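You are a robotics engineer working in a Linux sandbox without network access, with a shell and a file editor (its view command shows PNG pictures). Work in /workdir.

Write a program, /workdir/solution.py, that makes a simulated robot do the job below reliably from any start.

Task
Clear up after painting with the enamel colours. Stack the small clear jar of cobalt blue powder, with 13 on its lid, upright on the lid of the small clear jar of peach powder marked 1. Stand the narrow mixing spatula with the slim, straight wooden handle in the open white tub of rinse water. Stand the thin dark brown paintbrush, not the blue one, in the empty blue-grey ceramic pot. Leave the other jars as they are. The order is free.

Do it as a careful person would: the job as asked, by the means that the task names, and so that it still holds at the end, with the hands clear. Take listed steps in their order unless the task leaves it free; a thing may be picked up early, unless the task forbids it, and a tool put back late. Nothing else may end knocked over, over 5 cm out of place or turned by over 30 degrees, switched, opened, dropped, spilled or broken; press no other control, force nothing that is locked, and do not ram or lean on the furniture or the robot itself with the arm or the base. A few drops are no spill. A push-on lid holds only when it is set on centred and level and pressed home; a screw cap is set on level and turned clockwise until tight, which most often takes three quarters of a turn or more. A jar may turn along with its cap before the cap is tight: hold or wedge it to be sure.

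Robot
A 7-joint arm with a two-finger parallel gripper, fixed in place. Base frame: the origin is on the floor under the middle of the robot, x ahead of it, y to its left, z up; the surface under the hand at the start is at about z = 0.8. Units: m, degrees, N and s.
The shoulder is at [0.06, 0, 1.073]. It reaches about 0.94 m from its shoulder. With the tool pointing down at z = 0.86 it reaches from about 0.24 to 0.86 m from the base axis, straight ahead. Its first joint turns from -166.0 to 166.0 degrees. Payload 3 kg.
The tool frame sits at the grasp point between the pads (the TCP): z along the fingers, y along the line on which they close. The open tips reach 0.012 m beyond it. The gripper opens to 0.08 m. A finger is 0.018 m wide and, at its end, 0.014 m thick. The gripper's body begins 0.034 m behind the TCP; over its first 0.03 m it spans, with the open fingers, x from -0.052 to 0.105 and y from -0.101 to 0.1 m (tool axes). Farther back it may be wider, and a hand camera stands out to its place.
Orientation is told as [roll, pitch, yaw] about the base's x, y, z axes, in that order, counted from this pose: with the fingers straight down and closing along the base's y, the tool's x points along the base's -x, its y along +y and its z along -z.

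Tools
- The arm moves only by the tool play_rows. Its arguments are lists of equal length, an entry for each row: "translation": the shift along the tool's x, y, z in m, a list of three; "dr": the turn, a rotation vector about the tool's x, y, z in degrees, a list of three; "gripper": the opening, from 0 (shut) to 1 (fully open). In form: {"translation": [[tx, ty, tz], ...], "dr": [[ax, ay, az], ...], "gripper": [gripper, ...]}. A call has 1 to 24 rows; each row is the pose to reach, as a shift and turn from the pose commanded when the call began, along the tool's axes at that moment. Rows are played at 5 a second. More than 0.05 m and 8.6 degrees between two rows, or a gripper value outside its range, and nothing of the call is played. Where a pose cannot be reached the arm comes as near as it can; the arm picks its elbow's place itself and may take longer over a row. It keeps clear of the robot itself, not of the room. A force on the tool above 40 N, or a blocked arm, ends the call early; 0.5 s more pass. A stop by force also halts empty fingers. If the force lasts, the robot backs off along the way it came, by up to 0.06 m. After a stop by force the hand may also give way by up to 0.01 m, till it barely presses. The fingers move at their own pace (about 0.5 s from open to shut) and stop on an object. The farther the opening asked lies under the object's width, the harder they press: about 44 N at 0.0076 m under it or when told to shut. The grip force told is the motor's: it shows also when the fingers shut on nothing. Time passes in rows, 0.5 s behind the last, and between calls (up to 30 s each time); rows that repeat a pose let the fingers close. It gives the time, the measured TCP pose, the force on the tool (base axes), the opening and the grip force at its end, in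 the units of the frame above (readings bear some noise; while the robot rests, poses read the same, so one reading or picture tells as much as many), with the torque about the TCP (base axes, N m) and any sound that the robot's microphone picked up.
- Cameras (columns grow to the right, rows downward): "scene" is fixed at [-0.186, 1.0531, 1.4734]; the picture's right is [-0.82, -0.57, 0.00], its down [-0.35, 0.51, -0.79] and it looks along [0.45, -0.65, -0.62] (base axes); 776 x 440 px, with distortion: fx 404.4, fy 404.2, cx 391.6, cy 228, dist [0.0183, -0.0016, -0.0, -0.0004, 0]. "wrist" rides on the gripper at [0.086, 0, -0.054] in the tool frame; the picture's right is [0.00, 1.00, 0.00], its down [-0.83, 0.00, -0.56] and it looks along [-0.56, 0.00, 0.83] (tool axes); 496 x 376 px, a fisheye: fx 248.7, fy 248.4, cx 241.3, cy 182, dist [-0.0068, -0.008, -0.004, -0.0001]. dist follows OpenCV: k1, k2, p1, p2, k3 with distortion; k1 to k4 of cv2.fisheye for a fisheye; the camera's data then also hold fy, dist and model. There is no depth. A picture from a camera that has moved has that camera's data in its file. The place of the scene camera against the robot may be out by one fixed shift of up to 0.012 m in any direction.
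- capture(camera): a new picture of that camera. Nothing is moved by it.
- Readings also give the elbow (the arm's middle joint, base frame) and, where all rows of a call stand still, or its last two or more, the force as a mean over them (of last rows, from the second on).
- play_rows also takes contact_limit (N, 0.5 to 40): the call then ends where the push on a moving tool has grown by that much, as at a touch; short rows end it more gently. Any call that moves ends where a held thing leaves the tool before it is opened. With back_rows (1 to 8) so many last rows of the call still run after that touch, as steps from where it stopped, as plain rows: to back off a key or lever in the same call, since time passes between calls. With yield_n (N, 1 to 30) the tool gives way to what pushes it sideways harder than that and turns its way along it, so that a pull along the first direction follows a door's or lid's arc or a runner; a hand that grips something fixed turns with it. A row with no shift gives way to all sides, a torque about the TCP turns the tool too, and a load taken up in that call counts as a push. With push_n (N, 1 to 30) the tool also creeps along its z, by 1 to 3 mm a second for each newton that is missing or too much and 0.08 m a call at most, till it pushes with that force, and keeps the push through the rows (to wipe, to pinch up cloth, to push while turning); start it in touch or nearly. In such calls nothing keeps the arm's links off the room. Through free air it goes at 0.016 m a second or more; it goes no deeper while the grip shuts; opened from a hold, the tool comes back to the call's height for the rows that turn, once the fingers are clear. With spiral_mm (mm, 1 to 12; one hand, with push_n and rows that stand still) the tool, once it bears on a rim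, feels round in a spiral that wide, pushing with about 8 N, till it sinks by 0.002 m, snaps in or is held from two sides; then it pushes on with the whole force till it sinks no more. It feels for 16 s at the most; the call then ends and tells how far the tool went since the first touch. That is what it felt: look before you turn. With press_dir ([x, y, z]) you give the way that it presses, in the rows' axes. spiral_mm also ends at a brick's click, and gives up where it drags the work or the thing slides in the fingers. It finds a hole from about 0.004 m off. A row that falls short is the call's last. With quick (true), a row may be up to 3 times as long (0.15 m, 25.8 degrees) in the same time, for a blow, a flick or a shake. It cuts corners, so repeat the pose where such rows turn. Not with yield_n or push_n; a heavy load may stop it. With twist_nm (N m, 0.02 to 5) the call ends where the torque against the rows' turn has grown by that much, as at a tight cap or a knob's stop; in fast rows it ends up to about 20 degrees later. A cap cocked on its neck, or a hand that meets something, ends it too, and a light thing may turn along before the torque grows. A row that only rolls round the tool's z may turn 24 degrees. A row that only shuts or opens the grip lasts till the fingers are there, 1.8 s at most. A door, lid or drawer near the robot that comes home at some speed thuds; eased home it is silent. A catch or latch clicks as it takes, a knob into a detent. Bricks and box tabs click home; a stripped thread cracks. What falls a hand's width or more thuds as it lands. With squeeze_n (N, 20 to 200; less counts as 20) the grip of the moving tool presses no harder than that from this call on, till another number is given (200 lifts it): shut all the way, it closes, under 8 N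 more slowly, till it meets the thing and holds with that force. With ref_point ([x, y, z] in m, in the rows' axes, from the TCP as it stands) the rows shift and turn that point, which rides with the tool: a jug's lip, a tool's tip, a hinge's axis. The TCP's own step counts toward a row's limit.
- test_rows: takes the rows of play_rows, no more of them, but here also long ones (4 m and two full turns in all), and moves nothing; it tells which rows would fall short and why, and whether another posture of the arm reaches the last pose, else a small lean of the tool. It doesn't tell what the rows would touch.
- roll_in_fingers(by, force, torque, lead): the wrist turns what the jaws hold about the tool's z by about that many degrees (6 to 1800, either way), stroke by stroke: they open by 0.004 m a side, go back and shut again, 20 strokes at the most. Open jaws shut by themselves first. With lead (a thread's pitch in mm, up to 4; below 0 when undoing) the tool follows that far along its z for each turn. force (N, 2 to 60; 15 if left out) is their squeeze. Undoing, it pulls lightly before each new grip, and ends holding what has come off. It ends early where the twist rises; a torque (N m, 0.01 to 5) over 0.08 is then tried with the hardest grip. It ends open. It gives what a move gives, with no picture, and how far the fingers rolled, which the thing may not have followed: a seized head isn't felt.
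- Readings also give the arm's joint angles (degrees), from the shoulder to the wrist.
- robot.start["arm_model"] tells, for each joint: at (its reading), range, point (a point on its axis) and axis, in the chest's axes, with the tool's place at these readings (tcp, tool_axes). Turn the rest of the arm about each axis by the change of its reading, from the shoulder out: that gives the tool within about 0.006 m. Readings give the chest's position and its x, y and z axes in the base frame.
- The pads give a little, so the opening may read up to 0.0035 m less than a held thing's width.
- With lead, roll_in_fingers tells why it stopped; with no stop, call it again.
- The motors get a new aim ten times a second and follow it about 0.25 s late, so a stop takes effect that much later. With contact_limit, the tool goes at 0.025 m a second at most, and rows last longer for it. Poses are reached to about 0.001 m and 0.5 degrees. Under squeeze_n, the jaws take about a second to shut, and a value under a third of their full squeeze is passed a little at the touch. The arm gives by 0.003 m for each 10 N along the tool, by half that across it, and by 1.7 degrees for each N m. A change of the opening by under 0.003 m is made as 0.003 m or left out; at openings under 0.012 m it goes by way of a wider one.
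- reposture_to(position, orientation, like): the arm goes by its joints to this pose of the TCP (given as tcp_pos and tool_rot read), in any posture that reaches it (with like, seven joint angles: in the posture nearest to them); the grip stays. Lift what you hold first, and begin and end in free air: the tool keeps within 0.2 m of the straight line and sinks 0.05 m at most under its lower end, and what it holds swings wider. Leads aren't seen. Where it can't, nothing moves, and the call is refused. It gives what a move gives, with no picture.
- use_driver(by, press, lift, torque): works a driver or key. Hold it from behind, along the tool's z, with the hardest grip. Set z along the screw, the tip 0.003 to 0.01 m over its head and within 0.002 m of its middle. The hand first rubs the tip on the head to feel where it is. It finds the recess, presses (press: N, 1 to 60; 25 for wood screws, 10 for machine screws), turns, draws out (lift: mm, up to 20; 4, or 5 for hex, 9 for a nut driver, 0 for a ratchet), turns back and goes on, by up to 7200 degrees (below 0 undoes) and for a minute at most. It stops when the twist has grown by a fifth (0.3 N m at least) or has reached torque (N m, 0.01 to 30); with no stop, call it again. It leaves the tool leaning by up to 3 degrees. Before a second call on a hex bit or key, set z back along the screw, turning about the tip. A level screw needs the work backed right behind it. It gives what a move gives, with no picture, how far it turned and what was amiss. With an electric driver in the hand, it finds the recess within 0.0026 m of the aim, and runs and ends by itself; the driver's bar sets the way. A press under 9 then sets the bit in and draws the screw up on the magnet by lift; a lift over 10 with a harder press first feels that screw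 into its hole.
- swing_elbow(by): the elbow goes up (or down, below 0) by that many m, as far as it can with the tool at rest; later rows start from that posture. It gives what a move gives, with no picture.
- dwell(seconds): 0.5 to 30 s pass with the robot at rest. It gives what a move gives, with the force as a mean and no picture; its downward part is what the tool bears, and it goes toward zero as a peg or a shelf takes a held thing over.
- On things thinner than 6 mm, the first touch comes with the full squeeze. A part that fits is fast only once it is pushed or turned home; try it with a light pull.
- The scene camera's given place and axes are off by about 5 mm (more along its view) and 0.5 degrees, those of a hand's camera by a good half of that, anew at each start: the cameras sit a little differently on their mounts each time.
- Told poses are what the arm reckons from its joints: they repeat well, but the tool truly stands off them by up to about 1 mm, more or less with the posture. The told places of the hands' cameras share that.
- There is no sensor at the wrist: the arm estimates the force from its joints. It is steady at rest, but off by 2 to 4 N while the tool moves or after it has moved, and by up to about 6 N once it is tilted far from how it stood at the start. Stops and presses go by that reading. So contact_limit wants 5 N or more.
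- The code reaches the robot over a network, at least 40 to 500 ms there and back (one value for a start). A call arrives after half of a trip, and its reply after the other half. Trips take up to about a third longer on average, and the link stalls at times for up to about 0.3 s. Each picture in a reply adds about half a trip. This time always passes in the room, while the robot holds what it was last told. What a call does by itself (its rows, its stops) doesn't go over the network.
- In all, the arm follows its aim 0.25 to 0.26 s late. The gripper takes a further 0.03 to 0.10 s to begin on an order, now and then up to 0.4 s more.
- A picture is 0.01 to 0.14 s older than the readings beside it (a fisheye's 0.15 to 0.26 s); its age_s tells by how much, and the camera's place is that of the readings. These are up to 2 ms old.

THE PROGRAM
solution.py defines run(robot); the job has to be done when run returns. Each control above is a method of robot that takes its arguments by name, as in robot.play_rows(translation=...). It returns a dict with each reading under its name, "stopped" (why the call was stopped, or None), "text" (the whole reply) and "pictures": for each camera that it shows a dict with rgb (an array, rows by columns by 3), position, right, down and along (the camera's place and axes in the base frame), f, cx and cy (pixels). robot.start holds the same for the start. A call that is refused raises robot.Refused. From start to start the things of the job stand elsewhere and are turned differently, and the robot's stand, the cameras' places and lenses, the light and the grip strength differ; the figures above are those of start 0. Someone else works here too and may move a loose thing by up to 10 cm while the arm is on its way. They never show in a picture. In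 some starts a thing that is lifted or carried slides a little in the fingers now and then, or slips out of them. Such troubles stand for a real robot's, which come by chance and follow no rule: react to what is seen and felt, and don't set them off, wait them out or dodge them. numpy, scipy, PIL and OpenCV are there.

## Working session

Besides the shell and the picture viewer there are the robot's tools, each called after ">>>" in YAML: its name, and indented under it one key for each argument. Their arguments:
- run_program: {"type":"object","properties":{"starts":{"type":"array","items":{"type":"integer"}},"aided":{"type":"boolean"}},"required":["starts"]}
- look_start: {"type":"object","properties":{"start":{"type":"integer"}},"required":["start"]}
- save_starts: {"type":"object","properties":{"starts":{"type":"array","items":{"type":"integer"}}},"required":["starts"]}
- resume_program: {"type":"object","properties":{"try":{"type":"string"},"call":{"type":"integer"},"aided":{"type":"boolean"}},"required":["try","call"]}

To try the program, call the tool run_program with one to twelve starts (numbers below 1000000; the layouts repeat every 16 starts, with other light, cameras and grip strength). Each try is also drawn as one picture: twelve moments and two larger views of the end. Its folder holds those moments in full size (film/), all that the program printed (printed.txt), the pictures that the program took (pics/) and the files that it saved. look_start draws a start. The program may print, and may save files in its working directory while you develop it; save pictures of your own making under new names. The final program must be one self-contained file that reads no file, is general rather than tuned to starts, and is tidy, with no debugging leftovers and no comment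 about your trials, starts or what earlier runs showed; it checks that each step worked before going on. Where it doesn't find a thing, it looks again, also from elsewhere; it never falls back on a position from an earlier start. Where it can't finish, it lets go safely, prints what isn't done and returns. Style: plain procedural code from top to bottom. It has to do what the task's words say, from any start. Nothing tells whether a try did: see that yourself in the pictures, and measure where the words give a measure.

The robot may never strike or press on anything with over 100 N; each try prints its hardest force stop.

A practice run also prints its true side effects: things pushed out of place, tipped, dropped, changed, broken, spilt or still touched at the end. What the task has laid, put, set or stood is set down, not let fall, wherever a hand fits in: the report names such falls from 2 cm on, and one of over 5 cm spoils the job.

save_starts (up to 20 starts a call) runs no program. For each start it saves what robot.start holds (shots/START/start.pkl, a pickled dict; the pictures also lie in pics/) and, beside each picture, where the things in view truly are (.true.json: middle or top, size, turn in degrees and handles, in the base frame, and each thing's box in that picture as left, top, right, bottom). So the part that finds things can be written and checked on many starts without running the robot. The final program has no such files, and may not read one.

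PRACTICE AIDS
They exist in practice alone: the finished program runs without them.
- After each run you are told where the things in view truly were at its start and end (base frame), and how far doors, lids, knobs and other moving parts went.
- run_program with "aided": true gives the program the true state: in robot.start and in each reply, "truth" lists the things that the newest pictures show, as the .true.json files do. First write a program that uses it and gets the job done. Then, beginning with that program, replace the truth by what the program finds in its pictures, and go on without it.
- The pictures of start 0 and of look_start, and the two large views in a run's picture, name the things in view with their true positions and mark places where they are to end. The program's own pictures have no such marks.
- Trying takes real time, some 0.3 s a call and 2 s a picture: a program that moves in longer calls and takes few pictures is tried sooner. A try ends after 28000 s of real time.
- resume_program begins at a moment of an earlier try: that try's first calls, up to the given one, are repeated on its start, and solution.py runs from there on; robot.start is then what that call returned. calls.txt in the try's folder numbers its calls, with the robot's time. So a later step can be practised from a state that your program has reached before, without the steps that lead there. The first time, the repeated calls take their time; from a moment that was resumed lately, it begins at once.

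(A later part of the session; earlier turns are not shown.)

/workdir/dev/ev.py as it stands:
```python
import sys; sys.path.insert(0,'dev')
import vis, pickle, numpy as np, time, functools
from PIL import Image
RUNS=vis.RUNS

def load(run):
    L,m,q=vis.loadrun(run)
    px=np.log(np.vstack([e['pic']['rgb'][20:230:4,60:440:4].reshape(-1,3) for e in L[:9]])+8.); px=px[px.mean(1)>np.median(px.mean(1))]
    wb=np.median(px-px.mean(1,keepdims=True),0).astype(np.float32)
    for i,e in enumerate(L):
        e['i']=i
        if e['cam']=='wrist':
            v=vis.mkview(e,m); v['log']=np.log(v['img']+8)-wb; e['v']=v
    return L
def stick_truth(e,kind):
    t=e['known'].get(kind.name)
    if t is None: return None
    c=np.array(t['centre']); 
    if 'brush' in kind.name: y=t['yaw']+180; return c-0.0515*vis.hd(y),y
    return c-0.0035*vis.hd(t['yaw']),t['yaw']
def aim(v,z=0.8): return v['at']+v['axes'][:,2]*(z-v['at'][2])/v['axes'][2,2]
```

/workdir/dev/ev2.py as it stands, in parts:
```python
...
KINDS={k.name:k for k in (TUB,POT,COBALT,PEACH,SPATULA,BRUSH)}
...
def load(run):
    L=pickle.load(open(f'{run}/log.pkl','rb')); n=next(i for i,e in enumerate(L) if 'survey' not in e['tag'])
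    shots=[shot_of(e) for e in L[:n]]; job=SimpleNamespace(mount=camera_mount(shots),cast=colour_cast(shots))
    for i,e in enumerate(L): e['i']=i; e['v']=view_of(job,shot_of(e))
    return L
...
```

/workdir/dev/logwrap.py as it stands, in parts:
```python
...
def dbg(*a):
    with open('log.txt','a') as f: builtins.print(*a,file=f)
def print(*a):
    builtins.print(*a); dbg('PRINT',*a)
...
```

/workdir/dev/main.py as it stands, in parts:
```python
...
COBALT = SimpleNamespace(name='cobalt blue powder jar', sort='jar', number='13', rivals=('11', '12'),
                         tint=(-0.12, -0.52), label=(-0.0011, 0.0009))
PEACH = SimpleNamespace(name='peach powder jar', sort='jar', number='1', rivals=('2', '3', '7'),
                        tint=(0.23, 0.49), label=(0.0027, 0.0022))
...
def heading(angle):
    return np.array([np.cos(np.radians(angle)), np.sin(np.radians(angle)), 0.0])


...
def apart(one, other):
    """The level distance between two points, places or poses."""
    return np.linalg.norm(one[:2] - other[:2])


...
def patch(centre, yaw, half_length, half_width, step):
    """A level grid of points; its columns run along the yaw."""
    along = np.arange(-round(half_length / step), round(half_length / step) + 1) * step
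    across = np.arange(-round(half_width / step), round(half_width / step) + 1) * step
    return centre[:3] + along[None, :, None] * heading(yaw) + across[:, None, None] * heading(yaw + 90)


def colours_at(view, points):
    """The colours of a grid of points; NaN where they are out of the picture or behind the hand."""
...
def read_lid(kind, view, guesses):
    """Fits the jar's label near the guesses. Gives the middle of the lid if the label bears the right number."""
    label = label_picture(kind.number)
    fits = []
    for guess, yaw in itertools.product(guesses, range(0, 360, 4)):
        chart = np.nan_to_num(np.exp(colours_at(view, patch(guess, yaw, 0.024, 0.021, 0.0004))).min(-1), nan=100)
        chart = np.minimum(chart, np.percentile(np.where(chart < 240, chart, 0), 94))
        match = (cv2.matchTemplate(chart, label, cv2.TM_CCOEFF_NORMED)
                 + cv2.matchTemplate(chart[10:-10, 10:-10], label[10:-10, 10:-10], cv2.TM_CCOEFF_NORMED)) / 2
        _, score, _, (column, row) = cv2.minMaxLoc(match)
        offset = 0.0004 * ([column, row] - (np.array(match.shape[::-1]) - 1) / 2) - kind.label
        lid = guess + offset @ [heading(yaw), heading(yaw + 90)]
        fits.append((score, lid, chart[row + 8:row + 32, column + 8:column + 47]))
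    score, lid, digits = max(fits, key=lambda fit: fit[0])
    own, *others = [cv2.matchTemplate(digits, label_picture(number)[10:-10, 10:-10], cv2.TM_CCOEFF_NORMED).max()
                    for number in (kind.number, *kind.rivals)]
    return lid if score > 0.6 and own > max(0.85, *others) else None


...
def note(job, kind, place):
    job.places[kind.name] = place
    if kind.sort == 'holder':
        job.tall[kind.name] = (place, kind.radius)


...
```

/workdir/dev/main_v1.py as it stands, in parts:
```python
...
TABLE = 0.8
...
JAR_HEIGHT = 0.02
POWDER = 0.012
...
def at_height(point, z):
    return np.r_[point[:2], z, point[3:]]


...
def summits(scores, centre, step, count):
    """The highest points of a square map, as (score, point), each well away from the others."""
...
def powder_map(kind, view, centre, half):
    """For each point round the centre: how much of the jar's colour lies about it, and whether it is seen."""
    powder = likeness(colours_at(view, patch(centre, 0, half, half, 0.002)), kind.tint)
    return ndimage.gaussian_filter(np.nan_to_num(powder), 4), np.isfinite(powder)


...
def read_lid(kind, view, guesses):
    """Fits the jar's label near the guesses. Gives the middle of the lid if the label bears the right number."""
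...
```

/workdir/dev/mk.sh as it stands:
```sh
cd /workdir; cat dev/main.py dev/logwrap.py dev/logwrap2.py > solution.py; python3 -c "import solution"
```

View /workdir/view/a.png

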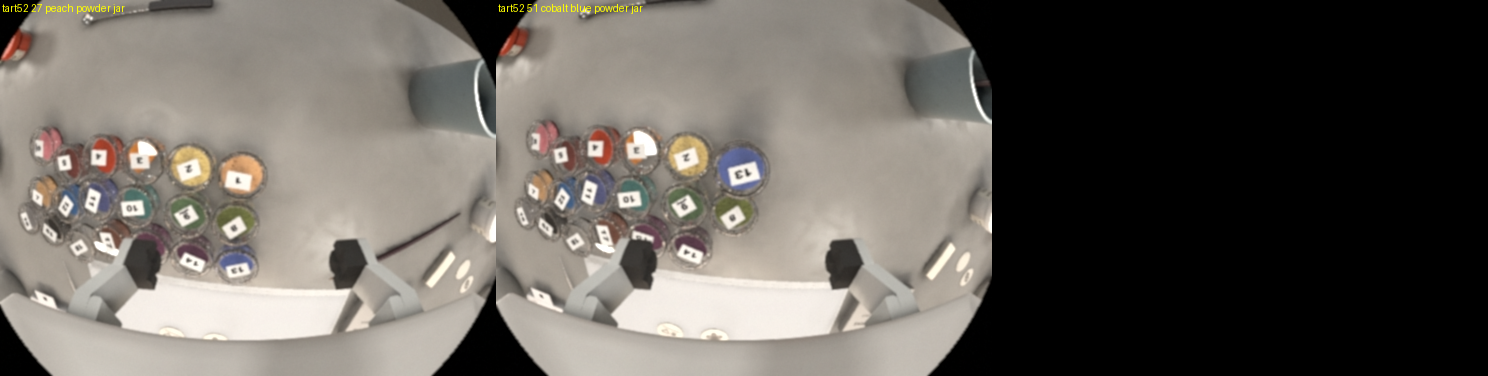

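```bash
cd /workdir && python3 dev/summ.py runs/013_* | cut -c1-190; cat dev/evj.py; cat > /tmp/j.py <<'EOF'
import sys; sys.path.insert(0,'/workdir/dev')
from ev2 import *
import main_v1 as M
L=load('runs/010_start52')
for e in L:
    for name,guess,p in e.get('finds',[]):
        if 'jar' in name:
            kind=KINDS[name]; centre=at_height(guess,TABLE+POWDER)
            out=[]
            for amount,spot in summits(powder_map(kind,e['v'],centre,0.13)[0],centre,0.002,2):
                sight=(e['v']['at']-spot)/(e['v']['at']-spot)[2]
                M.read_lid(kind,e['v'],[at_height(spot+foot*sight,TABLE+foot+JAR_HEIGHT) for foot in (0,JAR_HEIGHT)])
                out.append((round(amount,2),np.round(M.DBG,3)))
            print(e['i'],name,p is not None,out)
EOF
python3 /tmp/j.py
```

```text
== runs/013_start53
   HOLD mixing spatula [19.      0.1183] true/err (18, array([-1.,  0.,  3.])) q 0.93 @135.5 and_stick:774/insert_stick:735
   HOLD mixing spatula [19.      0.1183] true/err (18, array([-1.,  0.,  4.])) q 0.92 @137.3 and_stick:774/insert_stick:735
   DIP mixing spatula [(0.88, 67), (0.57, 11)] True @142.8 and_stick:774/insert_stick:743
   HOLD fine brush [17.      0.1329] true/err (16, array([-0.,  0.,  4.])) q 0.92 @316.6 and_stick:774/insert_stick:735
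   DIP fine brush [(0.77, 54), (0.0, 0)] True @322.0 and_stick:774/insert_stick:743
   PRINT All three steps are done and checked. @374.8 rise:525
   t 374.8 cpu 79.28912162900001 scores [0.92, 0.93, 0.92, 0.93, 0.9, 0.93, 0.87, 0.85] ring ['0.64', '0.53'] {'brush': 1.4, 'rinse': 2.2, 'mixing': 4.0, 'peach': 1.3, 'cobalt': 1.0, 'fine':
== runs/013_start54
   HOLD mixing spatula [18.     0.106] true/err (15, array([2., 1., 6.])) q 0.90 @129.0 and_stick:774/insert_stick:735
   DIP mixing spatula [(0.86, 53), (0.49, 27)] True @134.3 and_stick:774/insert_stick:743
   slide fine brush [-2.2  0.4  4.8] @294.2 stand_stick:770/take_stick:698
   HOLD fine brush [27.      0.1329] true/err (26, array([-1.,  0.,  5.])) q 0.92 @306.3 and_stick:774/insert_stick:735
   HOLD fine brush [26.      0.1314] true/err (26, array([-1.,  1.,  2.])) q 0.93 @308.9 and_stick:774/insert_stick:735
   DIP fine brush [(0.72, 63), (0.0, 0)] True @314.2 and_stick:774/insert_stick:743
   PRINT All three steps are done and checked. @365.4 rise:525
   t 365.4 cpu 80.955315189 scores [0.9, 0.91, 0.92, 0.91, 0.88, 0.93, 0.86, 0.87] ring ['0.59', '0.62'] {'brush': 2.1, 'rinse': 1.4, 'mixing': 4.0, 'peach': 1.1, 'cobalt': 1.1, 'fine': 1.7}
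== runs/013_start62
   HOLD mixing spatula [17.      0.1122] true/err (15, array([ 0., -0.,  4.])) q 0.92 @141.8 and_stick:774/insert_stick:735
   DIP mixing spatula [(0.89, 53), (0.44, 23)] True @147.6 and_stick:774/insert_stick:743
   HOLD fine brush [14.      0.1317] true/err (16, array([-0.,  0., -5.])) q 0.91 @329.8 and_stick:774/insert_stick:735
   DIP fine brush [(0.77, 49), (0.0, 0)] True @335.6 and_stick:774/insert_stick:743
   PRINT All three steps are done and checked. @389.7 rise:525
   t 389.7 cpu 79.810162493 scores [0.92, 0.92, 0.93, 0.92, 0.95, 0.94, 0.95, 0.86] ring ['0.64', '0.59'] {'brush': 1.8, 'rinse': 1.4, 'mixing': 3.1, 'peach': 0.7, 'cobalt': 1.7, 'fine': 1.6
== runs/013_start63
   HOLD mixing spatula [17.      0.1264] true/err (15, array([-2.,  0.,  5.])) q 0.92 @122.7 and_stick:774/insert_stick:735
   DIP mixing spatula [(0.89, 70), (0.0, 0)] True @127.9 and_stick:774/insert_stick:743
   HOLD fine brush [18.      0.1329] true/err (17, array([1., 1., 3.])) q 0.92 @292.4 and_stick:774/insert_stick:735
   DIP fine brush [(0.79, 54), (0.0, 0)] True @297.5 and_stick:774/insert_stick:743
   PRINT All three steps are done and checked. @349.3 rise:525
   t 349.3 cpu 78.763681799 scores [0.91, 0.92, 0.93, 0.93, 0.94, 0.93, 0.9, 0.88] ring ['0.52', '0.56'] {'brush': 1.4, 'rinse': 1.4, 'mixing': 2.8, 'peach': 0.7, 'cobalt': 1.6, 'fine': 1.3}
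from ev2 import *
import ev, multiprocessing as mp
cv2.setNumThreads(1)
np.set_printoptions(precision=2,suppress=True,linewidth=200)
def one(run):
    old=run[5:8] in('007','008'); L=ev.load(run[5:]) if old else load(run); R=[]
    for e in L:
        for kind,tags in ((COBALT,('13','13 hover','13 low','stack')),(PEACH,('1','13 lifted'))):
            if old and e['tag'] in tags: tag=e['tag']
            elif not old and any(f[0]==kind.name for f in e.get('finds',[])): tag='again' if 'look_again' in e['tag'] else 'close'
            else: continue
            t=truth(e,kind); main.DBG=(0,0,0)
            if t is None: continue
            p=find_jar(kind,e['v'],t); R.append((kind.number,tag,run[-2:],e['i'],main.DBG,None if p is None else (p-t)*1000))
    return R
with mp.Pool(2) as P: R=sum(P.map(one,sorted(glob.glob(sys.argv[1])),1),[])
for key in sorted(set(r[:2] for r in R)):
    r=[x for x in R if x[:2]==key]; ok=[x for x in r if x[5] is not None]
    print(key,len(r),'min',np.min([x[4] for x in ok],0),'med',np.median([x[4] for x in ok],0),'err',np.abs([x[5] for x in ok]).max(0),'fails',[(x[2],x[3],np.array(x[4])) for x in r if x[5] is None][:5])
27 peach powder jar False [(0.42, array([0.79 , 0.718, 0.078])), (0.05, array([0.791, 0.874, 0.018]))]
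28 peach powder jar True [(0.39, array([0.943, 0.946, 0.044])), (0.06, array([0.571, 0.567, 0.019]))]
29 peach powder jar True [(0.41, array([0.94 , 0.943, 0.039])), (0.06, array([ 0.587,  0.524, -0.03 ]))]
30 cobalt blue powder jar True [(0.34, array([0.918, 0.949, 0.041])), (0.02, array([0.382, 0.469, 0.029]))]
31 cobalt blue powder jar True [(0.35, array([0.93 , 0.957, 0.039])), (0.04, array([0.379, 0.461, 0.04 ]))]
32 cobalt blue powder jar True [(0.24, array([0.779, 0.941, 0.044])), (0.01, array([ 0.464,  0.444, -0.006]))]
33 peach powder jar True [(0.21, array([0.932, 0.948, 0.064])), (0.07, array([0.546, 0.568, 0.041]))]
34 cobalt blue powder jar True [(0.4, array([0.933, 0.951, 0.036])), (0.06, array([ 0.48 ,  0.492, -0.019]))]
35 cobalt blue powder jar True [(0.39, array([0.923, 0.946, 0.028])), (0.06, array([ 0.416,  0.445, -0.025]))]
51 cobalt blue powder jar False [(0.41, array([0.812, 0.816, 0.02 ])), (0.06, array([0.475, 0.474, 0.031]))]
52 cobalt blue powder jar True [(0.35, array([0.893, 0.908, 0.033])), (0.06, array([ 0.316,  0.349, -0.008]))]
53 cobalt blue powder jar True [(0.34, array([0.857, 0.89 , 0.052])), (0.05, array([0.411, 0.381, 0.015]))]
```

```bash
cd /workdir && python3 - <<'EOF'
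s=open('dev/main.py').read()
a='''    for guess, yaw in itertools.product(guesses, range(0, 360, 4)):
        chart = np.nan_to_num(np.exp(colours_at(view, patch(guess, yaw, 0.024, 0.021, 0.0004))).min(-1), nan=100)
        chart = np.minimum(chart, np.percentile(np.where(chart < 240, chart, 0), 94))
'''
b='''    for guess, yaw, glare in itertools.product(guesses, range(0, 360, 4), (240, np.inf)):
        chart = np.nan_to_num(np.exp(colours_at(view, patch(guess, yaw, 0.024, 0.021, 0.0004))).min(-1), nan=100)
        chart = np.minimum(chart, np.percentile(np.where(chart < glare, chart, 0), 94))
'''
assert a in s
open('dev/main.py','w').write(s.replace(a,b))
EOF
cat > dev/evj2.py <<'EOF'
from ev2 import *
import inspect, multiprocessing as mp
cv2.setNumThreads(1)
src=inspect.getsource(main.read_lid).replace("return lid if score > 0.6 and own > max(0.85, *others) else None","return lid,(score,own,own-max(others))")
exec(src)
def one(run):
    L=load(run); R=[]
    for e in L:
        for name,guess,p in e.get('finds',[]):
            if 'jar' not in name: continue
            kind=KINDS[name]; centre=at_height(guess,TABLE+POWDER); v=e['v']
            for k,(amount,spot) in enumerate(summits(powder_map(kind,v,centre,0.13)[0],centre,0.002,3)):
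                if amount<0.04: continue
                sight=(v['at']-spot)/(v['at']-spot)[2]
                lid,sc=read_lid(kind,v,[at_height(spot+foot*sight,TABLE+foot+JAR_HEIGHT) for foot in (0,JAR_HEIGHT)])
                js=[t for n,t in e['known'].items() if 'powder jar' in n]
                t=min(js,key=lambda t:apart(np.array(t['centre']),lid)+0.3*abs(t['centre'][2]+0.011-lid[2]))
                R.append((run,e['i'],name,k,amount,*sc,t['name'] if apart(np.array(t['centre']),lid)<0.02 else '?'))
    return R
with mp.Pool(2) as P: R=sum(P.map(one,sys.argv[1:],1),[])
pickle.dump(R,open('/tmp/evj2.pkl','wb'))
for key in sorted(set((r[2],r[-1]) for r in R)):
    a=np.array([r[4:8] for r in R if (r[2],r[-1])==key]); ok=(a[:,1]>0.6)&(a[:,2]>0.85)&(a[:,3]>0)
    print(key,len(a),'read ok',ok.sum(),'min',a.min(0).round(2),'max',a.max(0).round(2),'amount of ok',a[ok,0].max(initial=0).round(2))
EOF
timeout 570 python3 dev/evj2.py runs/010_* runs/013_*
```

```text
('cobalt blue powder jar', '?') 5 read ok 0 min [ 0.04  0.32  0.35 -0.03] max [0.06 0.89 0.91 0.04] amount of ok 0.0
('cobalt blue powder jar', 'cobalt blue powder jar') 119 read ok 85 min [ 0.04  0.31  0.25 -0.04] max [0.44 0.94 0.96 0.05] amount of ok 0.44
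('cobalt blue powder jar', 'olive green powder jar') 13 read ok 0 min [ 0.05  0.36  0.33 -0.03] max [0.06 0.51 0.53 0.04] amount of ok 0.0
('peach powder jar', '?') 22 read ok 0 min [ 0.04  0.36  0.45 -0.07] max [0.13 0.6  0.72 0.12] amount of ok 0.0
('peach powder jar', 'brown powder jar') 5 read ok 0 min [0.06 0.47 0.37 0.  ] max [0.08 0.58 0.66 0.11] amount of ok 0.0
('peach powder jar', 'olive green powder jar') 10 read ok 0 min [ 0.04  0.73  0.72 -0.14] max [ 0.06  0.83  0.81 -0.03] amount of ok 0.0
('peach powder jar', 'orange powder jar') 14 read ok 1 min [ 0.05  0.7   0.79 -0.16] max [0.08 0.84 0.87 0.02] amount of ok 0.05
('peach powder jar', 'peach powder jar') 38 read ok 37 min [0.05 0.59 0.75 0.03] max [0.43 0.97 0.98 0.13] amount of ok 0.43
```

```bash
cd /workdir && python3 - <<'EOF'
import pickle,numpy as np
R=pickle.load(open('/tmp/evj2.pkl','rb'))
for n in ('cobalt blue powder jar','peach powder jar'):
    a=np.array([r[4:8] for r in R if r[2]==n and r[3]==0]); print(n,len(a),np.percentile(a,[0,5,25,50],axis=0).round(3))
    print([r for r in R if r[2]==n and r[3]==0 and (r[-1]!=n or r[6]<0.88)])
    print('second', sorted(round(r[4],2) for r in R if r[2]==n and r[3]==1)[-8:])
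EOF
```

```text
cobalt blue powder jar 85 [[0.178 0.705 0.902 0.012]
 [0.199 0.79  0.908 0.018]
 [0.346 0.911 0.927 0.027]
 [0.374 0.923 0.934 0.034]]
[]
second [0.07, 0.07, 0.07, 0.07, 0.07, 0.07, 0.07, 0.07]
peach powder jar 37 [[0.196 0.92  0.94  0.032]
 [0.212 0.924 0.943 0.043]
 [0.242 0.932 0.955 0.07 ]
 [0.393 0.952 0.961 0.076]]
[]
second [0.08, 0.08, 0.08, 0.08, 0.08, 0.09, 0.1, 0.13]
```

```bash
cd /workdir && cat > dev/faults.py <<'EOF'

_F=Counter(); _rng=np.random.default_rng()
def _off(lo=0.05,hi=0.1): return _rng.uniform(lo,hi)*heading(_rng.uniform(0,360))
_plan=plan_stick_grip
def plan_stick_grip(job,kind,view):
    pose,opening=_plan(job,kind,view)
    if not job.blocked[kind.name]: pose[4]=38
    return pose,opening
_ts=take_stick
def take_stick(job,kind):
    h=_ts(job,kind)
    if h is not None:
        h[0]=15; o=_off(); dbg('PRINT fault holder',o.round(3)); note(job,kind.holder,job.places[kind.holder.name]+o)
    return h
_sh=sight_holder
def sight_holder(job,kind,yaw):
    r=_sh(job,kind,yaw); _F[kind.name]+=1
    if r and _F[kind.name]==1:
        o=_off(0.04,0.06); dbg('PRINT fault holder late',o.round(3)); note(job,kind.holder,job.places[kind.holder.name]+o)
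    return r
_tj=take_jar
def take_jar(job,lid,base):
    _F['jar']+=1
    if _F['jar']==1:
        o=_off(); dbg('PRINT fault jar',o.round(3)); lid=lid+o; job.places[COBALT.name]=lid
    h=_tj(job,lid,base)
    if h is not None and not _F['base']:
        _F['base']=1; o=_off(); dbg('PRINT fault base',o.round(3)); job.places[PEACH.name]=base+o
    return h
EOF
cat dev/main.py dev/faults.py dev/logwrap.py dev/logwrap2.py > solution.py && python3 -c "import solution"
```

```text
(no output)
```

>>> run_program:
  starts: [64,65,66,67,68,69]
  aided: true

```text
start 64: the program ran to its end; ended at 423 s after 246 calls; force stops 0; side effects: none; picture: runs/014_start64/film.png
truly, at the start (base frame, m): cobalt blue powder jar middle [0.282, 0.653, 0.809], turned -45.0 degrees; jar lid middle [0.23, 0.594, 0.815], turned -45.0 degrees; mixing spatula middle [0.191, 0.4, 0.804], turned -47.0 degrees; rinse water tub middle [0.535, 0.469, 0.844], turned -35.0 degrees; fine brush middle [0.14, 0.757, 0.803], turned -18.0 degrees; brush pot middle [0.147, 0.58, 0.842], turned -42.0 degrees; leaf green paint pot lid middle [0.375, 0.282, 0.827], turned -45.0 degrees; sky blue paint pot lid middle [0.415, 0.243, 0.827], turned -45.0 degrees; red paint pot lid middle [0.336, 0.322, 0.827], turned -45.0 degrees; leaf green paint pot middle [0.375, 0.282, 0.815], turned -45.0 degrees; sky blue paint pot middle [0.415, 0.243, 0.815], turned -45.0 degrees; red paint pot middle [0.336, 0.322, 0.815], turned -45.0 degrees; blue mixing dish middle [0.495, 0.318, 0.81], turned -45.0 degrees; white mixing dish middle [0.467, 0.382, 0.81], turned -45.0 degrees; jar lid middle [0.361, 0.456, 0.815], turned -45.0 degrees; pink powder jar middle [0.361, 0.456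, 0.809], turned -45.0 degrees
truly, at the end (base frame, m): cobalt blue powder jar middle [0.231, 0.595, 0.829], turned -86.0 degrees; jar lid middle [0.23, 0.594, 0.815], turned -45.0 degrees; mixing spatula middle [0.531, 0.474, 0.858], turned -51.0 degrees; rinse water tub middle [0.535, 0.469, 0.844], turned -35.0 degrees; fine brush middle [0.126, 0.587, 0.883], turned 160.0 degrees; brush pot middle [0.147, 0.58, 0.842], turned -42.0 degrees; jar lid middle [0.231, 0.595, 0.834], turned -86.0 degrees; jar lid middle [0.257, 0.565, 0.815], turned -45.0 degrees; jar lid middle [0.258, 0.621, 0.815], turned -45.0 degrees; jar lid middle [0.284, 0.593, 0.815], turned -45.0 degrees; jar lid middle [0.284, 0.537, 0.815], turned -45.0 degrees; olive green powder jar middle [0.258, 0.621, 0.809], turned -45.0 degrees; leaf green powder jar middle [0.284, 0.593, 0.809], turned -45.0 degrees; jar lid middle [0.307, 0.624, 0.815], turned -45.0 degrees; powder spoon middle [0.211, 0.425, 0.803], turned -41.0 degrees; jar lid middle [0.315, 0.56, 0.815], turned -45.0 degrees
truly, parts that move: timer dial turns from 0 (shut) to 300 (open) degrees: 0 at the start, 0 to 0 on the way, 0 at the end; scale power key slides from 0 (shut) to 2 (open) mm: -0 at the start, -0 to -0 on the way, -0 at the end; timer start key slides from 0 (shut) to 2 (open) mm: -0 at the start, -0 to -0 on the way, -0 at the end; scale tare key slides from 0 (shut) to 2 (open) mm: -0 at the start, -0 to -0 on the way, -0 at the end
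All three steps are done and checked.

start 65: the program ran to its end; ended at 567 s after 279 calls; force stops 0; side effects: none; picture: runs/014_start65/film.png
truly, at the start (base frame, m): cobalt blue powder jar middle [0.611, 0.262, 0.809], turned -90.0 degrees; jar lid middle [0.533, 0.257, 0.815], turned -90.0 degrees; mixing spatula middle [0.414, 0.368, 0.804], turned -11.0 degrees; rinse water tub middle [0.67, -0.095, 0.844], turned -90.0 degrees; fine brush middle [0.585, 0.436, 0.803], turned -63.0 degrees; brush pot middle [0.416, 0.495, 0.842], turned -118.0 degrees; powder spoon middle [0.4, 0.151, 0.803], turned -86.0 degrees
truly, at the end (base frame, m): cobalt blue powder jar middle [0.533, 0.256, 0.829], turned -131.0 degrees; jar lid middle [0.533, 0.257, 0.815], turned -90.0 degrees; mixing spatula middle [0.671, -0.088, 0.858], turned -103.0 degrees; rinse water tub middle [0.67, -0.095, 0.844], turned -90.0 degrees; fine brush middle [0.402, 0.512, 0.883], turned 130.0 degrees; brush pot middle [0.416, 0.495, 0.842], turned -118.0 degrees; clear flux jar lid middle [0.54, 0.565, 0.839], turned -90.0 degrees; clear flux jar middle [0.54, 0.565, 0.821], turned -90.0 degrees; steel burnisher middle [0.432, 0.649, 0.808], turned -80.0 degrees; eraser middle [0.615, 0.512, 0.805], turned -28.0 degrees; red enamel sifter middle [0.539, 0.688, 0.815], turned 145.0 degrees; jar lid middle [0.533, 0.256, 0.834], turned -131.0 degrees; blank white disc middle [0.625, 0.585, 0.801], turned -90.0 degrees; sprayer button middle [0.7, 0.725, 0.966], slid to -0.0 (shut 0.0, open 0.004); graphite box lid middle [0.678, 0.435, 0.809], turned -96.0 degrees; peach powder jar middle [0.533, 0.257, 0.809], turned -90.0 degrees
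truly, parts that move: scale tare key slides from 0 (shut) to 2 (open) mm: -0 at the start, -0 to -0 on the way, -0 at the end; scale power key slides from 0 (shut) to 2 (open) mm: -0 at the start, -0 to -0 on the way, -0 at the end; sprayer button slides from 0 (shut) to 4 (open) mm: -0 at the start, -0 to -0 on the way, -0 at the end; pencil tin lid turns from 0 (shut) to 110 (open) degrees: -0 at the start, -0 to -0 on the way, -0 at the end; timer start key slides from 0 (shut) to 2 (open) mm: -0 at the start, -0 to -0 on the way, -0 at the end
All three steps are done and checked.

start 66: the program ran to its end; ended at 467 s after 262 calls; force stops 0; side effects: none; picture: runs/014_start66/film.png
truly, at the start (base frame, m): cobalt blue powder jar middle [0.611, 0.362, 0.809], turned -90.0 degrees; jar lid middle [0.533, 0.357, 0.815], turned -90.0 degrees; mixing spatula middle [0.354, 0.314, 0.804], turned -90.0 degrees; rinse water tub middle [0.819, 0.014, 0.844], turned 173.0 degrees; fine brush middle [0.585, 0.536, 0.803], turned -63.0 degrees; brush pot middle [0.463, 0.539, 0.842], turned 122.0 degrees; sky blue paint pot lid middle [0.415, -0.022, 0.827], turned -90.0 degrees; leaf green paint pot lid middle [0.415, 0.034, 0.827], turned -90.0 degrees; red paint pot lid middle [0.415, 0.09, 0.827], turned -90.0 degrees; sky blue paint pot middle [0.415, -0.022, 0.815], turned -90.0 degrees; leaf green paint pot middle [0.415, 0.034, 0.815], turned -90.0 degrees; blue mixing dish middle [0.525, -0.025, 0.81], turned -90.0 degrees; white mixing dish middle [0.55, 0.04, 0.81], turned -90.0 degrees; red paint pot middle [0.415, 0.09, 0.815], turned -90.0 degrees; scale tare key middle [0.501, -0.148, 0.815], slid to -0.0 (shut 0.0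, open 0.002); jar lid middle [0.527, 0.167, 0.815], turned -90.0 degrees
truly, at the end (base frame, m): cobalt blue powder jar middle [0.533, 0.357, 0.829], turned -131.0 degrees; jar lid middle [0.533, 0.357, 0.815], turned -90.0 degrees; mixing spatula middle [0.823, 0.02, 0.858], turned -104.0 degrees; rinse water tub middle [0.819, 0.014, 0.844], turned 173.0 degrees; fine brush middle [0.447, 0.554, 0.883], turned 135.0 degrees; brush pot middle [0.463, 0.539, 0.842], turned 122.0 degrees; clear flux jar lid middle [0.54, 0.665, 0.839], turned -90.0 degrees; jar lid middle [0.533, 0.357, 0.834], turned -131.0 degrees; clear flux jar middle [0.54, 0.665, 0.821], turned -90.0 degrees; eraser middle [0.615, 0.612, 0.805], turned -28.0 degrees; peach powder jar middle [0.533, 0.357, 0.809], turned -90.0 degrees; jar lid middle [0.571, 0.357, 0.815], turned -90.0 degrees; olive green powder jar middle [0.571, 0.357, 0.809], turned -90.0 degrees; jar lid middle [0.531, 0.317, 0.815], turned -90.0 degrees; graphite box lid middle [0.678, 0.535, 0.809], turned -96.0 degrees; jar lid middle [0.57, 0.318, 0.815], turned -90.0 degrees
truly, parts that move: scale tare key slides from 0 (shut) to 2 (open) mm: -0 at the start, -0 to -0 on the way, -0 at the end; timer dial turns from 0 (shut) to 300 (open) degrees: 0 at the start, 0 to 0 on the way, 0 at the end; timer start key slides from 0 (shut) to 2 (open) mm: -0 at the start, -0 to -0 on the way, -0 at the end; scale power key slides from 0 (shut) to 2 (open) mm: -0 at the start, -0 to -0 on the way, -0 at the end; pencil tin lid turns from 0 (shut) to 110 (open) degrees: -0 at the start, -0 to -0 on the way, -0 at the end; pipette bulb slides from 0 (shut) to 3 (open) mm: -0 at the start, -0 to -0 on the way, -0 at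 the end; sprayer button slides from 0 (shut) to 4 (open) mm: -0 at the start, -0 to -0 on the way, -0 at the end
All three steps are done and checked.

start 67: the program ran to its end; ended at 480 s after 251 calls; force stops 0; side effects: none; picture: runs/014_start67/film.png
truly, at the start (base frame, m): cobalt blue powder jar middle [0.561, 0.262, 0.809], turned -90.0 degrees; jar lid middle [0.483, 0.257, 0.815], turned -90.0 degrees; mixing spatula middle [0.338, 0.337, 0.804], turned 178.0 degrees; rinse water tub middle [0.729, -0.082, 0.844], turned -171.0 degrees; fine brush middle [0.535, 0.436, 0.803], turned -63.0 degrees; brush pot middle [0.356, 0.449, 0.842], turned -56.0 degrees; red paint pot lid middle [0.365, -0.01, 0.827], turned -90.0 degrees; jar lid middle [0.478, 0.066, 0.815], turned -90.0 degrees; jar lid middle [0.491, 0.103, 0.815], turned -90.0 degrees; jar lid middle [0.481, 0.14, 0.815], turned -90.0 degrees; pink powder jar middle [0.478, 0.066, 0.809], turned -90.0 degrees; red paint pot middle [0.365, -0.01, 0.815], turned -90.0 degrees; jar lid middle [0.527, 0.059, 0.815], turned -90.0 degrees; leaf green paint pot lid middle [0.365, -0.066, 0.827], turned -90.0 degrees; jar lid middle [0.53, 0.098, 0.815], turned -90.0 degrees; jar lid middle [0.519, 0.134, 0.815], turned -90.0 degrees
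truly, at the end (base frame, m): cobalt blue powder jar middle [0.483, 0.256, 0.829], turned -134.0 degrees; jar lid middle [0.483, 0.257, 0.815], turned -90.0 degrees; mixing spatula middle [0.733, -0.076, 0.858], turned -110.0 degrees; rinse water tub middle [0.729, -0.082, 0.844], turned -171.0 degrees; fine brush middle [0.337, 0.461, 0.883], turned 143.0 degrees; brush pot middle [0.356, 0.449, 0.842], turned -56.0 degrees; clear flux jar lid middle [0.49, 0.565, 0.839], turned -90.0 degrees; clear flux jar middle [0.49, 0.565, 0.821], turned -90.0 degrees; jar lid middle [0.483, 0.256, 0.834], turned -134.0 degrees; eraser middle [0.565, 0.512, 0.805], turned -28.0 degrees; steel burnisher middle [0.382, 0.649, 0.808], turned -80.0 degrees; peach powder jar middle [0.483, 0.257, 0.809], turned -90.0 degrees; jar lid middle [0.521, 0.257, 0.815], turned -90.0 degrees; jar lid middle [0.481, 0.217, 0.815], turned -90.0 degrees; olive green powder jar middle [0.521, 0.257, 0.809], turned -90.0 degrees; yellow powder jar middle [0.481, 0.217, 0.809], turned -90.0 degrees
truly, parts that move: scale power key slides from 0 (shut) to 2 (open) mm: -0 at the start, -0 to -0 on the way, -0 at the end; scale tare key slides from 0 (shut) to 2 (open) mm: -0 at the start, -0 to -0 on the way, -0 at the end; timer start key slides from 0 (shut) to 2 (open) mm: -0 at the start, -0 to -0 on the way, -0 at the end; pencil tin lid turns from 0 (shut) to 110 (open) degrees: -0 at the start, -0 to -0 on the way, -0 at the end; timer dial turns from 0 (shut) to 300 (open) degrees: 0 at the start, 0 to 0 on the way, 0 at the end; pipette bulb slides from 0 (shut) to 3 (open) mm: -0 at the start, -0 to -0 on the way, -0 at the end
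All three steps are done and checked.

start 68: the program ran to its end; ended at 460 s after 250 calls; force stops 0; side effects: none; picture: runs/014_start68/film.png
truly, at the start (base frame, m): jar lid middle [0.533, 0.357, 0.815], turned -90.0 degrees; mixing spatula middle [0.428, 0.436, 0.804], turned -173.0 degrees; rinse water tub middle [0.761, 0.019, 0.844], turned 77.0 degrees; fine brush middle [0.585, 0.536, 0.803], turned -63.0 degrees; brush pot middle [0.434, 0.526, 0.842], turned 120.0 degrees; powder spoon middle [0.4, 0.251, 0.803], turned -86.0 degrees; jar lid middle [0.531, 0.278, 0.815], turned -90.0 degrees; jar lid middle [0.531, 0.24, 0.815], turned -90.0 degrees; jar lid middle [0.531, 0.317, 0.815], turned -90.0 degrees; jar lid middle [0.541, 0.203, 0.815], turned -90.0 degrees; jar lid middle [0.569, 0.273, 0.815], turned -90.0 degrees; jar lid middle [0.528, 0.166, 0.815], turned -90.0 degrees; jar lid middle [0.569, 0.234, 0.815], turned -90.0 degrees; jar lid middle [0.57, 0.318, 0.815], turned -90.0 degrees; red paint pot lid middle [0.415, 0.09, 0.827], turned -90.0 degrees; jar lid middle [0.571, 0.356, 0.815], turned -90.0 degrees
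truly, at the end (base frame, m): cobalt blue powder jar middle [0.534, 0.356, 0.829], turned -131.0 degrees; jar lid middle [0.533, 0.357, 0.815], turned -90.0 degrees; mixing spatula middle [0.762, 0.025, 0.858], turned -97.0 degrees; rinse water tub middle [0.761, 0.019, 0.844], turned 77.0 degrees; fine brush middle [0.419, 0.542, 0.883], turned 132.0 degrees; brush pot middle [0.434, 0.526, 0.842], turned 120.0 degrees; clear flux jar lid middle [0.54, 0.665, 0.839], turned -90.0 degrees; jar lid middle [0.534, 0.356, 0.834], turned -131.0 degrees; clear flux jar middle [0.54, 0.665, 0.821], turned -90.0 degrees; jar lid middle [0.571, 0.356, 0.815], turned -90.0 degrees; eraser middle [0.615, 0.612, 0.805], turned -28.0 degrees; jar lid middle [0.531, 0.317, 0.815], turned -90.0 degrees; yellow powder jar middle [0.531, 0.317, 0.809], turned -90.0 degrees; jar lid middle [0.57, 0.318, 0.815], turned -90.0 degrees; graphite box lid middle [0.678, 0.535, 0.809], turned -96.0 degrees; powder spoon middle [0.4, 0.251, 0.803], turned -86.0 degrees
truly, parts that move: scale power key slides from 0 (shut) to 2 (open) mm: -0 at the start, -0 to -0 on the way, -0 at the end; scale tare key slides from 0 (shut) to 2 (open) mm: -0 at the start, -0 to -0 on the way, -0 at the end; timer start key slides from 0 (shut) to 2 (open) mm: -0 at the start, -0 to -0 on the way, -0 at the end; pencil tin lid turns from 0 (shut) to 110 (open) degrees: -0 at the start, -0 to -0 on the way, -0 at the end; timer dial turns from 0 (shut) to 300 (open) degrees: 0 at the start, 0 to 0 on the way, 0 at the end; pipette bulb slides from 0 (shut) to 3 (open) mm: -0 at the start, -0 to -0 on the way, -0 at the end
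All three steps are done and checked.

start 69: the program ran to its end; ended at 492 s after 264 calls; force stops 0; side effects: none; picture: runs/014_start69/film.png
truly, at the start (base frame, m): jar lid middle [0.583, 0.257, 0.815], turned -90.0 degrees; mixing spatula middle [0.41, 0.202, 0.804], turned 99.0 degrees; rinse water tub middle [0.72, -0.095, 0.844], turned -90.0 degrees; fine brush middle [0.635, 0.436, 0.803], turned -63.0 degrees; brush pot middle [0.457, 0.516, 0.842], turned 177.0 degrees; clear flux jar lid middle [0.59, 0.565, 0.839], turned -90.0 degrees; steel burnisher middle [0.482, 0.649, 0.808], turned -80.0 degrees; clear flux jar middle [0.59, 0.565, 0.821], turned -90.0 degrees; powder spoon middle [0.45, 0.151, 0.803], turned -86.0 degrees
truly, at the end (base frame, m): cobalt blue powder jar middle [0.584, 0.257, 0.829], turned -130.0 degrees; jar lid middle [0.583, 0.257, 0.815], turned -90.0 degrees; mixing spatula middle [0.722, -0.089, 0.858], turned -110.0 degrees; rinse water tub middle [0.72, -0.095, 0.844], turned -90.0 degrees; fine brush middle [0.442, 0.532, 0.883], turned 133.0 degrees; brush pot middle [0.457, 0.516, 0.842], turned 177.0 degrees; clear flux jar lid middle [0.59, 0.565, 0.839], turned -90.0 degrees; clear flux jar middle [0.59, 0.565, 0.821], turned -90.0 degrees; steel burnisher middle [0.482, 0.649, 0.808], turned -80.0 degrees; eraser middle [0.665, 0.512, 0.805], turned -28.0 degrees; red enamel sifter middle [0.589, 0.688, 0.815], turned 145.0 degrees; blank white disc middle [0.675, 0.585, 0.801], turned -90.0 degrees; sprayer button middle [0.75, 0.725, 0.966], slid to -0.0 (shut 0.0, open 0.004); jar lid middle [0.584, 0.257, 0.834], turned -130.0 degrees; graphite box lid middle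 [0.728, 0.435, 0.809], turned -96.0 degrees; leaf disc middle [0.705, 0.622, 0.801], turned -50.0 degrees
truly, parts that move: scale tare key slides from 0 (shut) to 2 (open) mm: -0 at the start, -0 to -0 on the way, -0 at the end; scale power key slides from 0 (shut) to 2 (open) mm: -0 at the start, -0 to -0 on the way, -0 at the end; sprayer button slides from 0 (shut) to 4 (open) mm: -0 at the start, -0 to -0 on the way, -0 at the end; pencil tin lid turns from 0 (shut) to 110 (open) degrees: -0 at the start, -0 to -0 on the way, -0 at the end
All three steps are done and checked.
```

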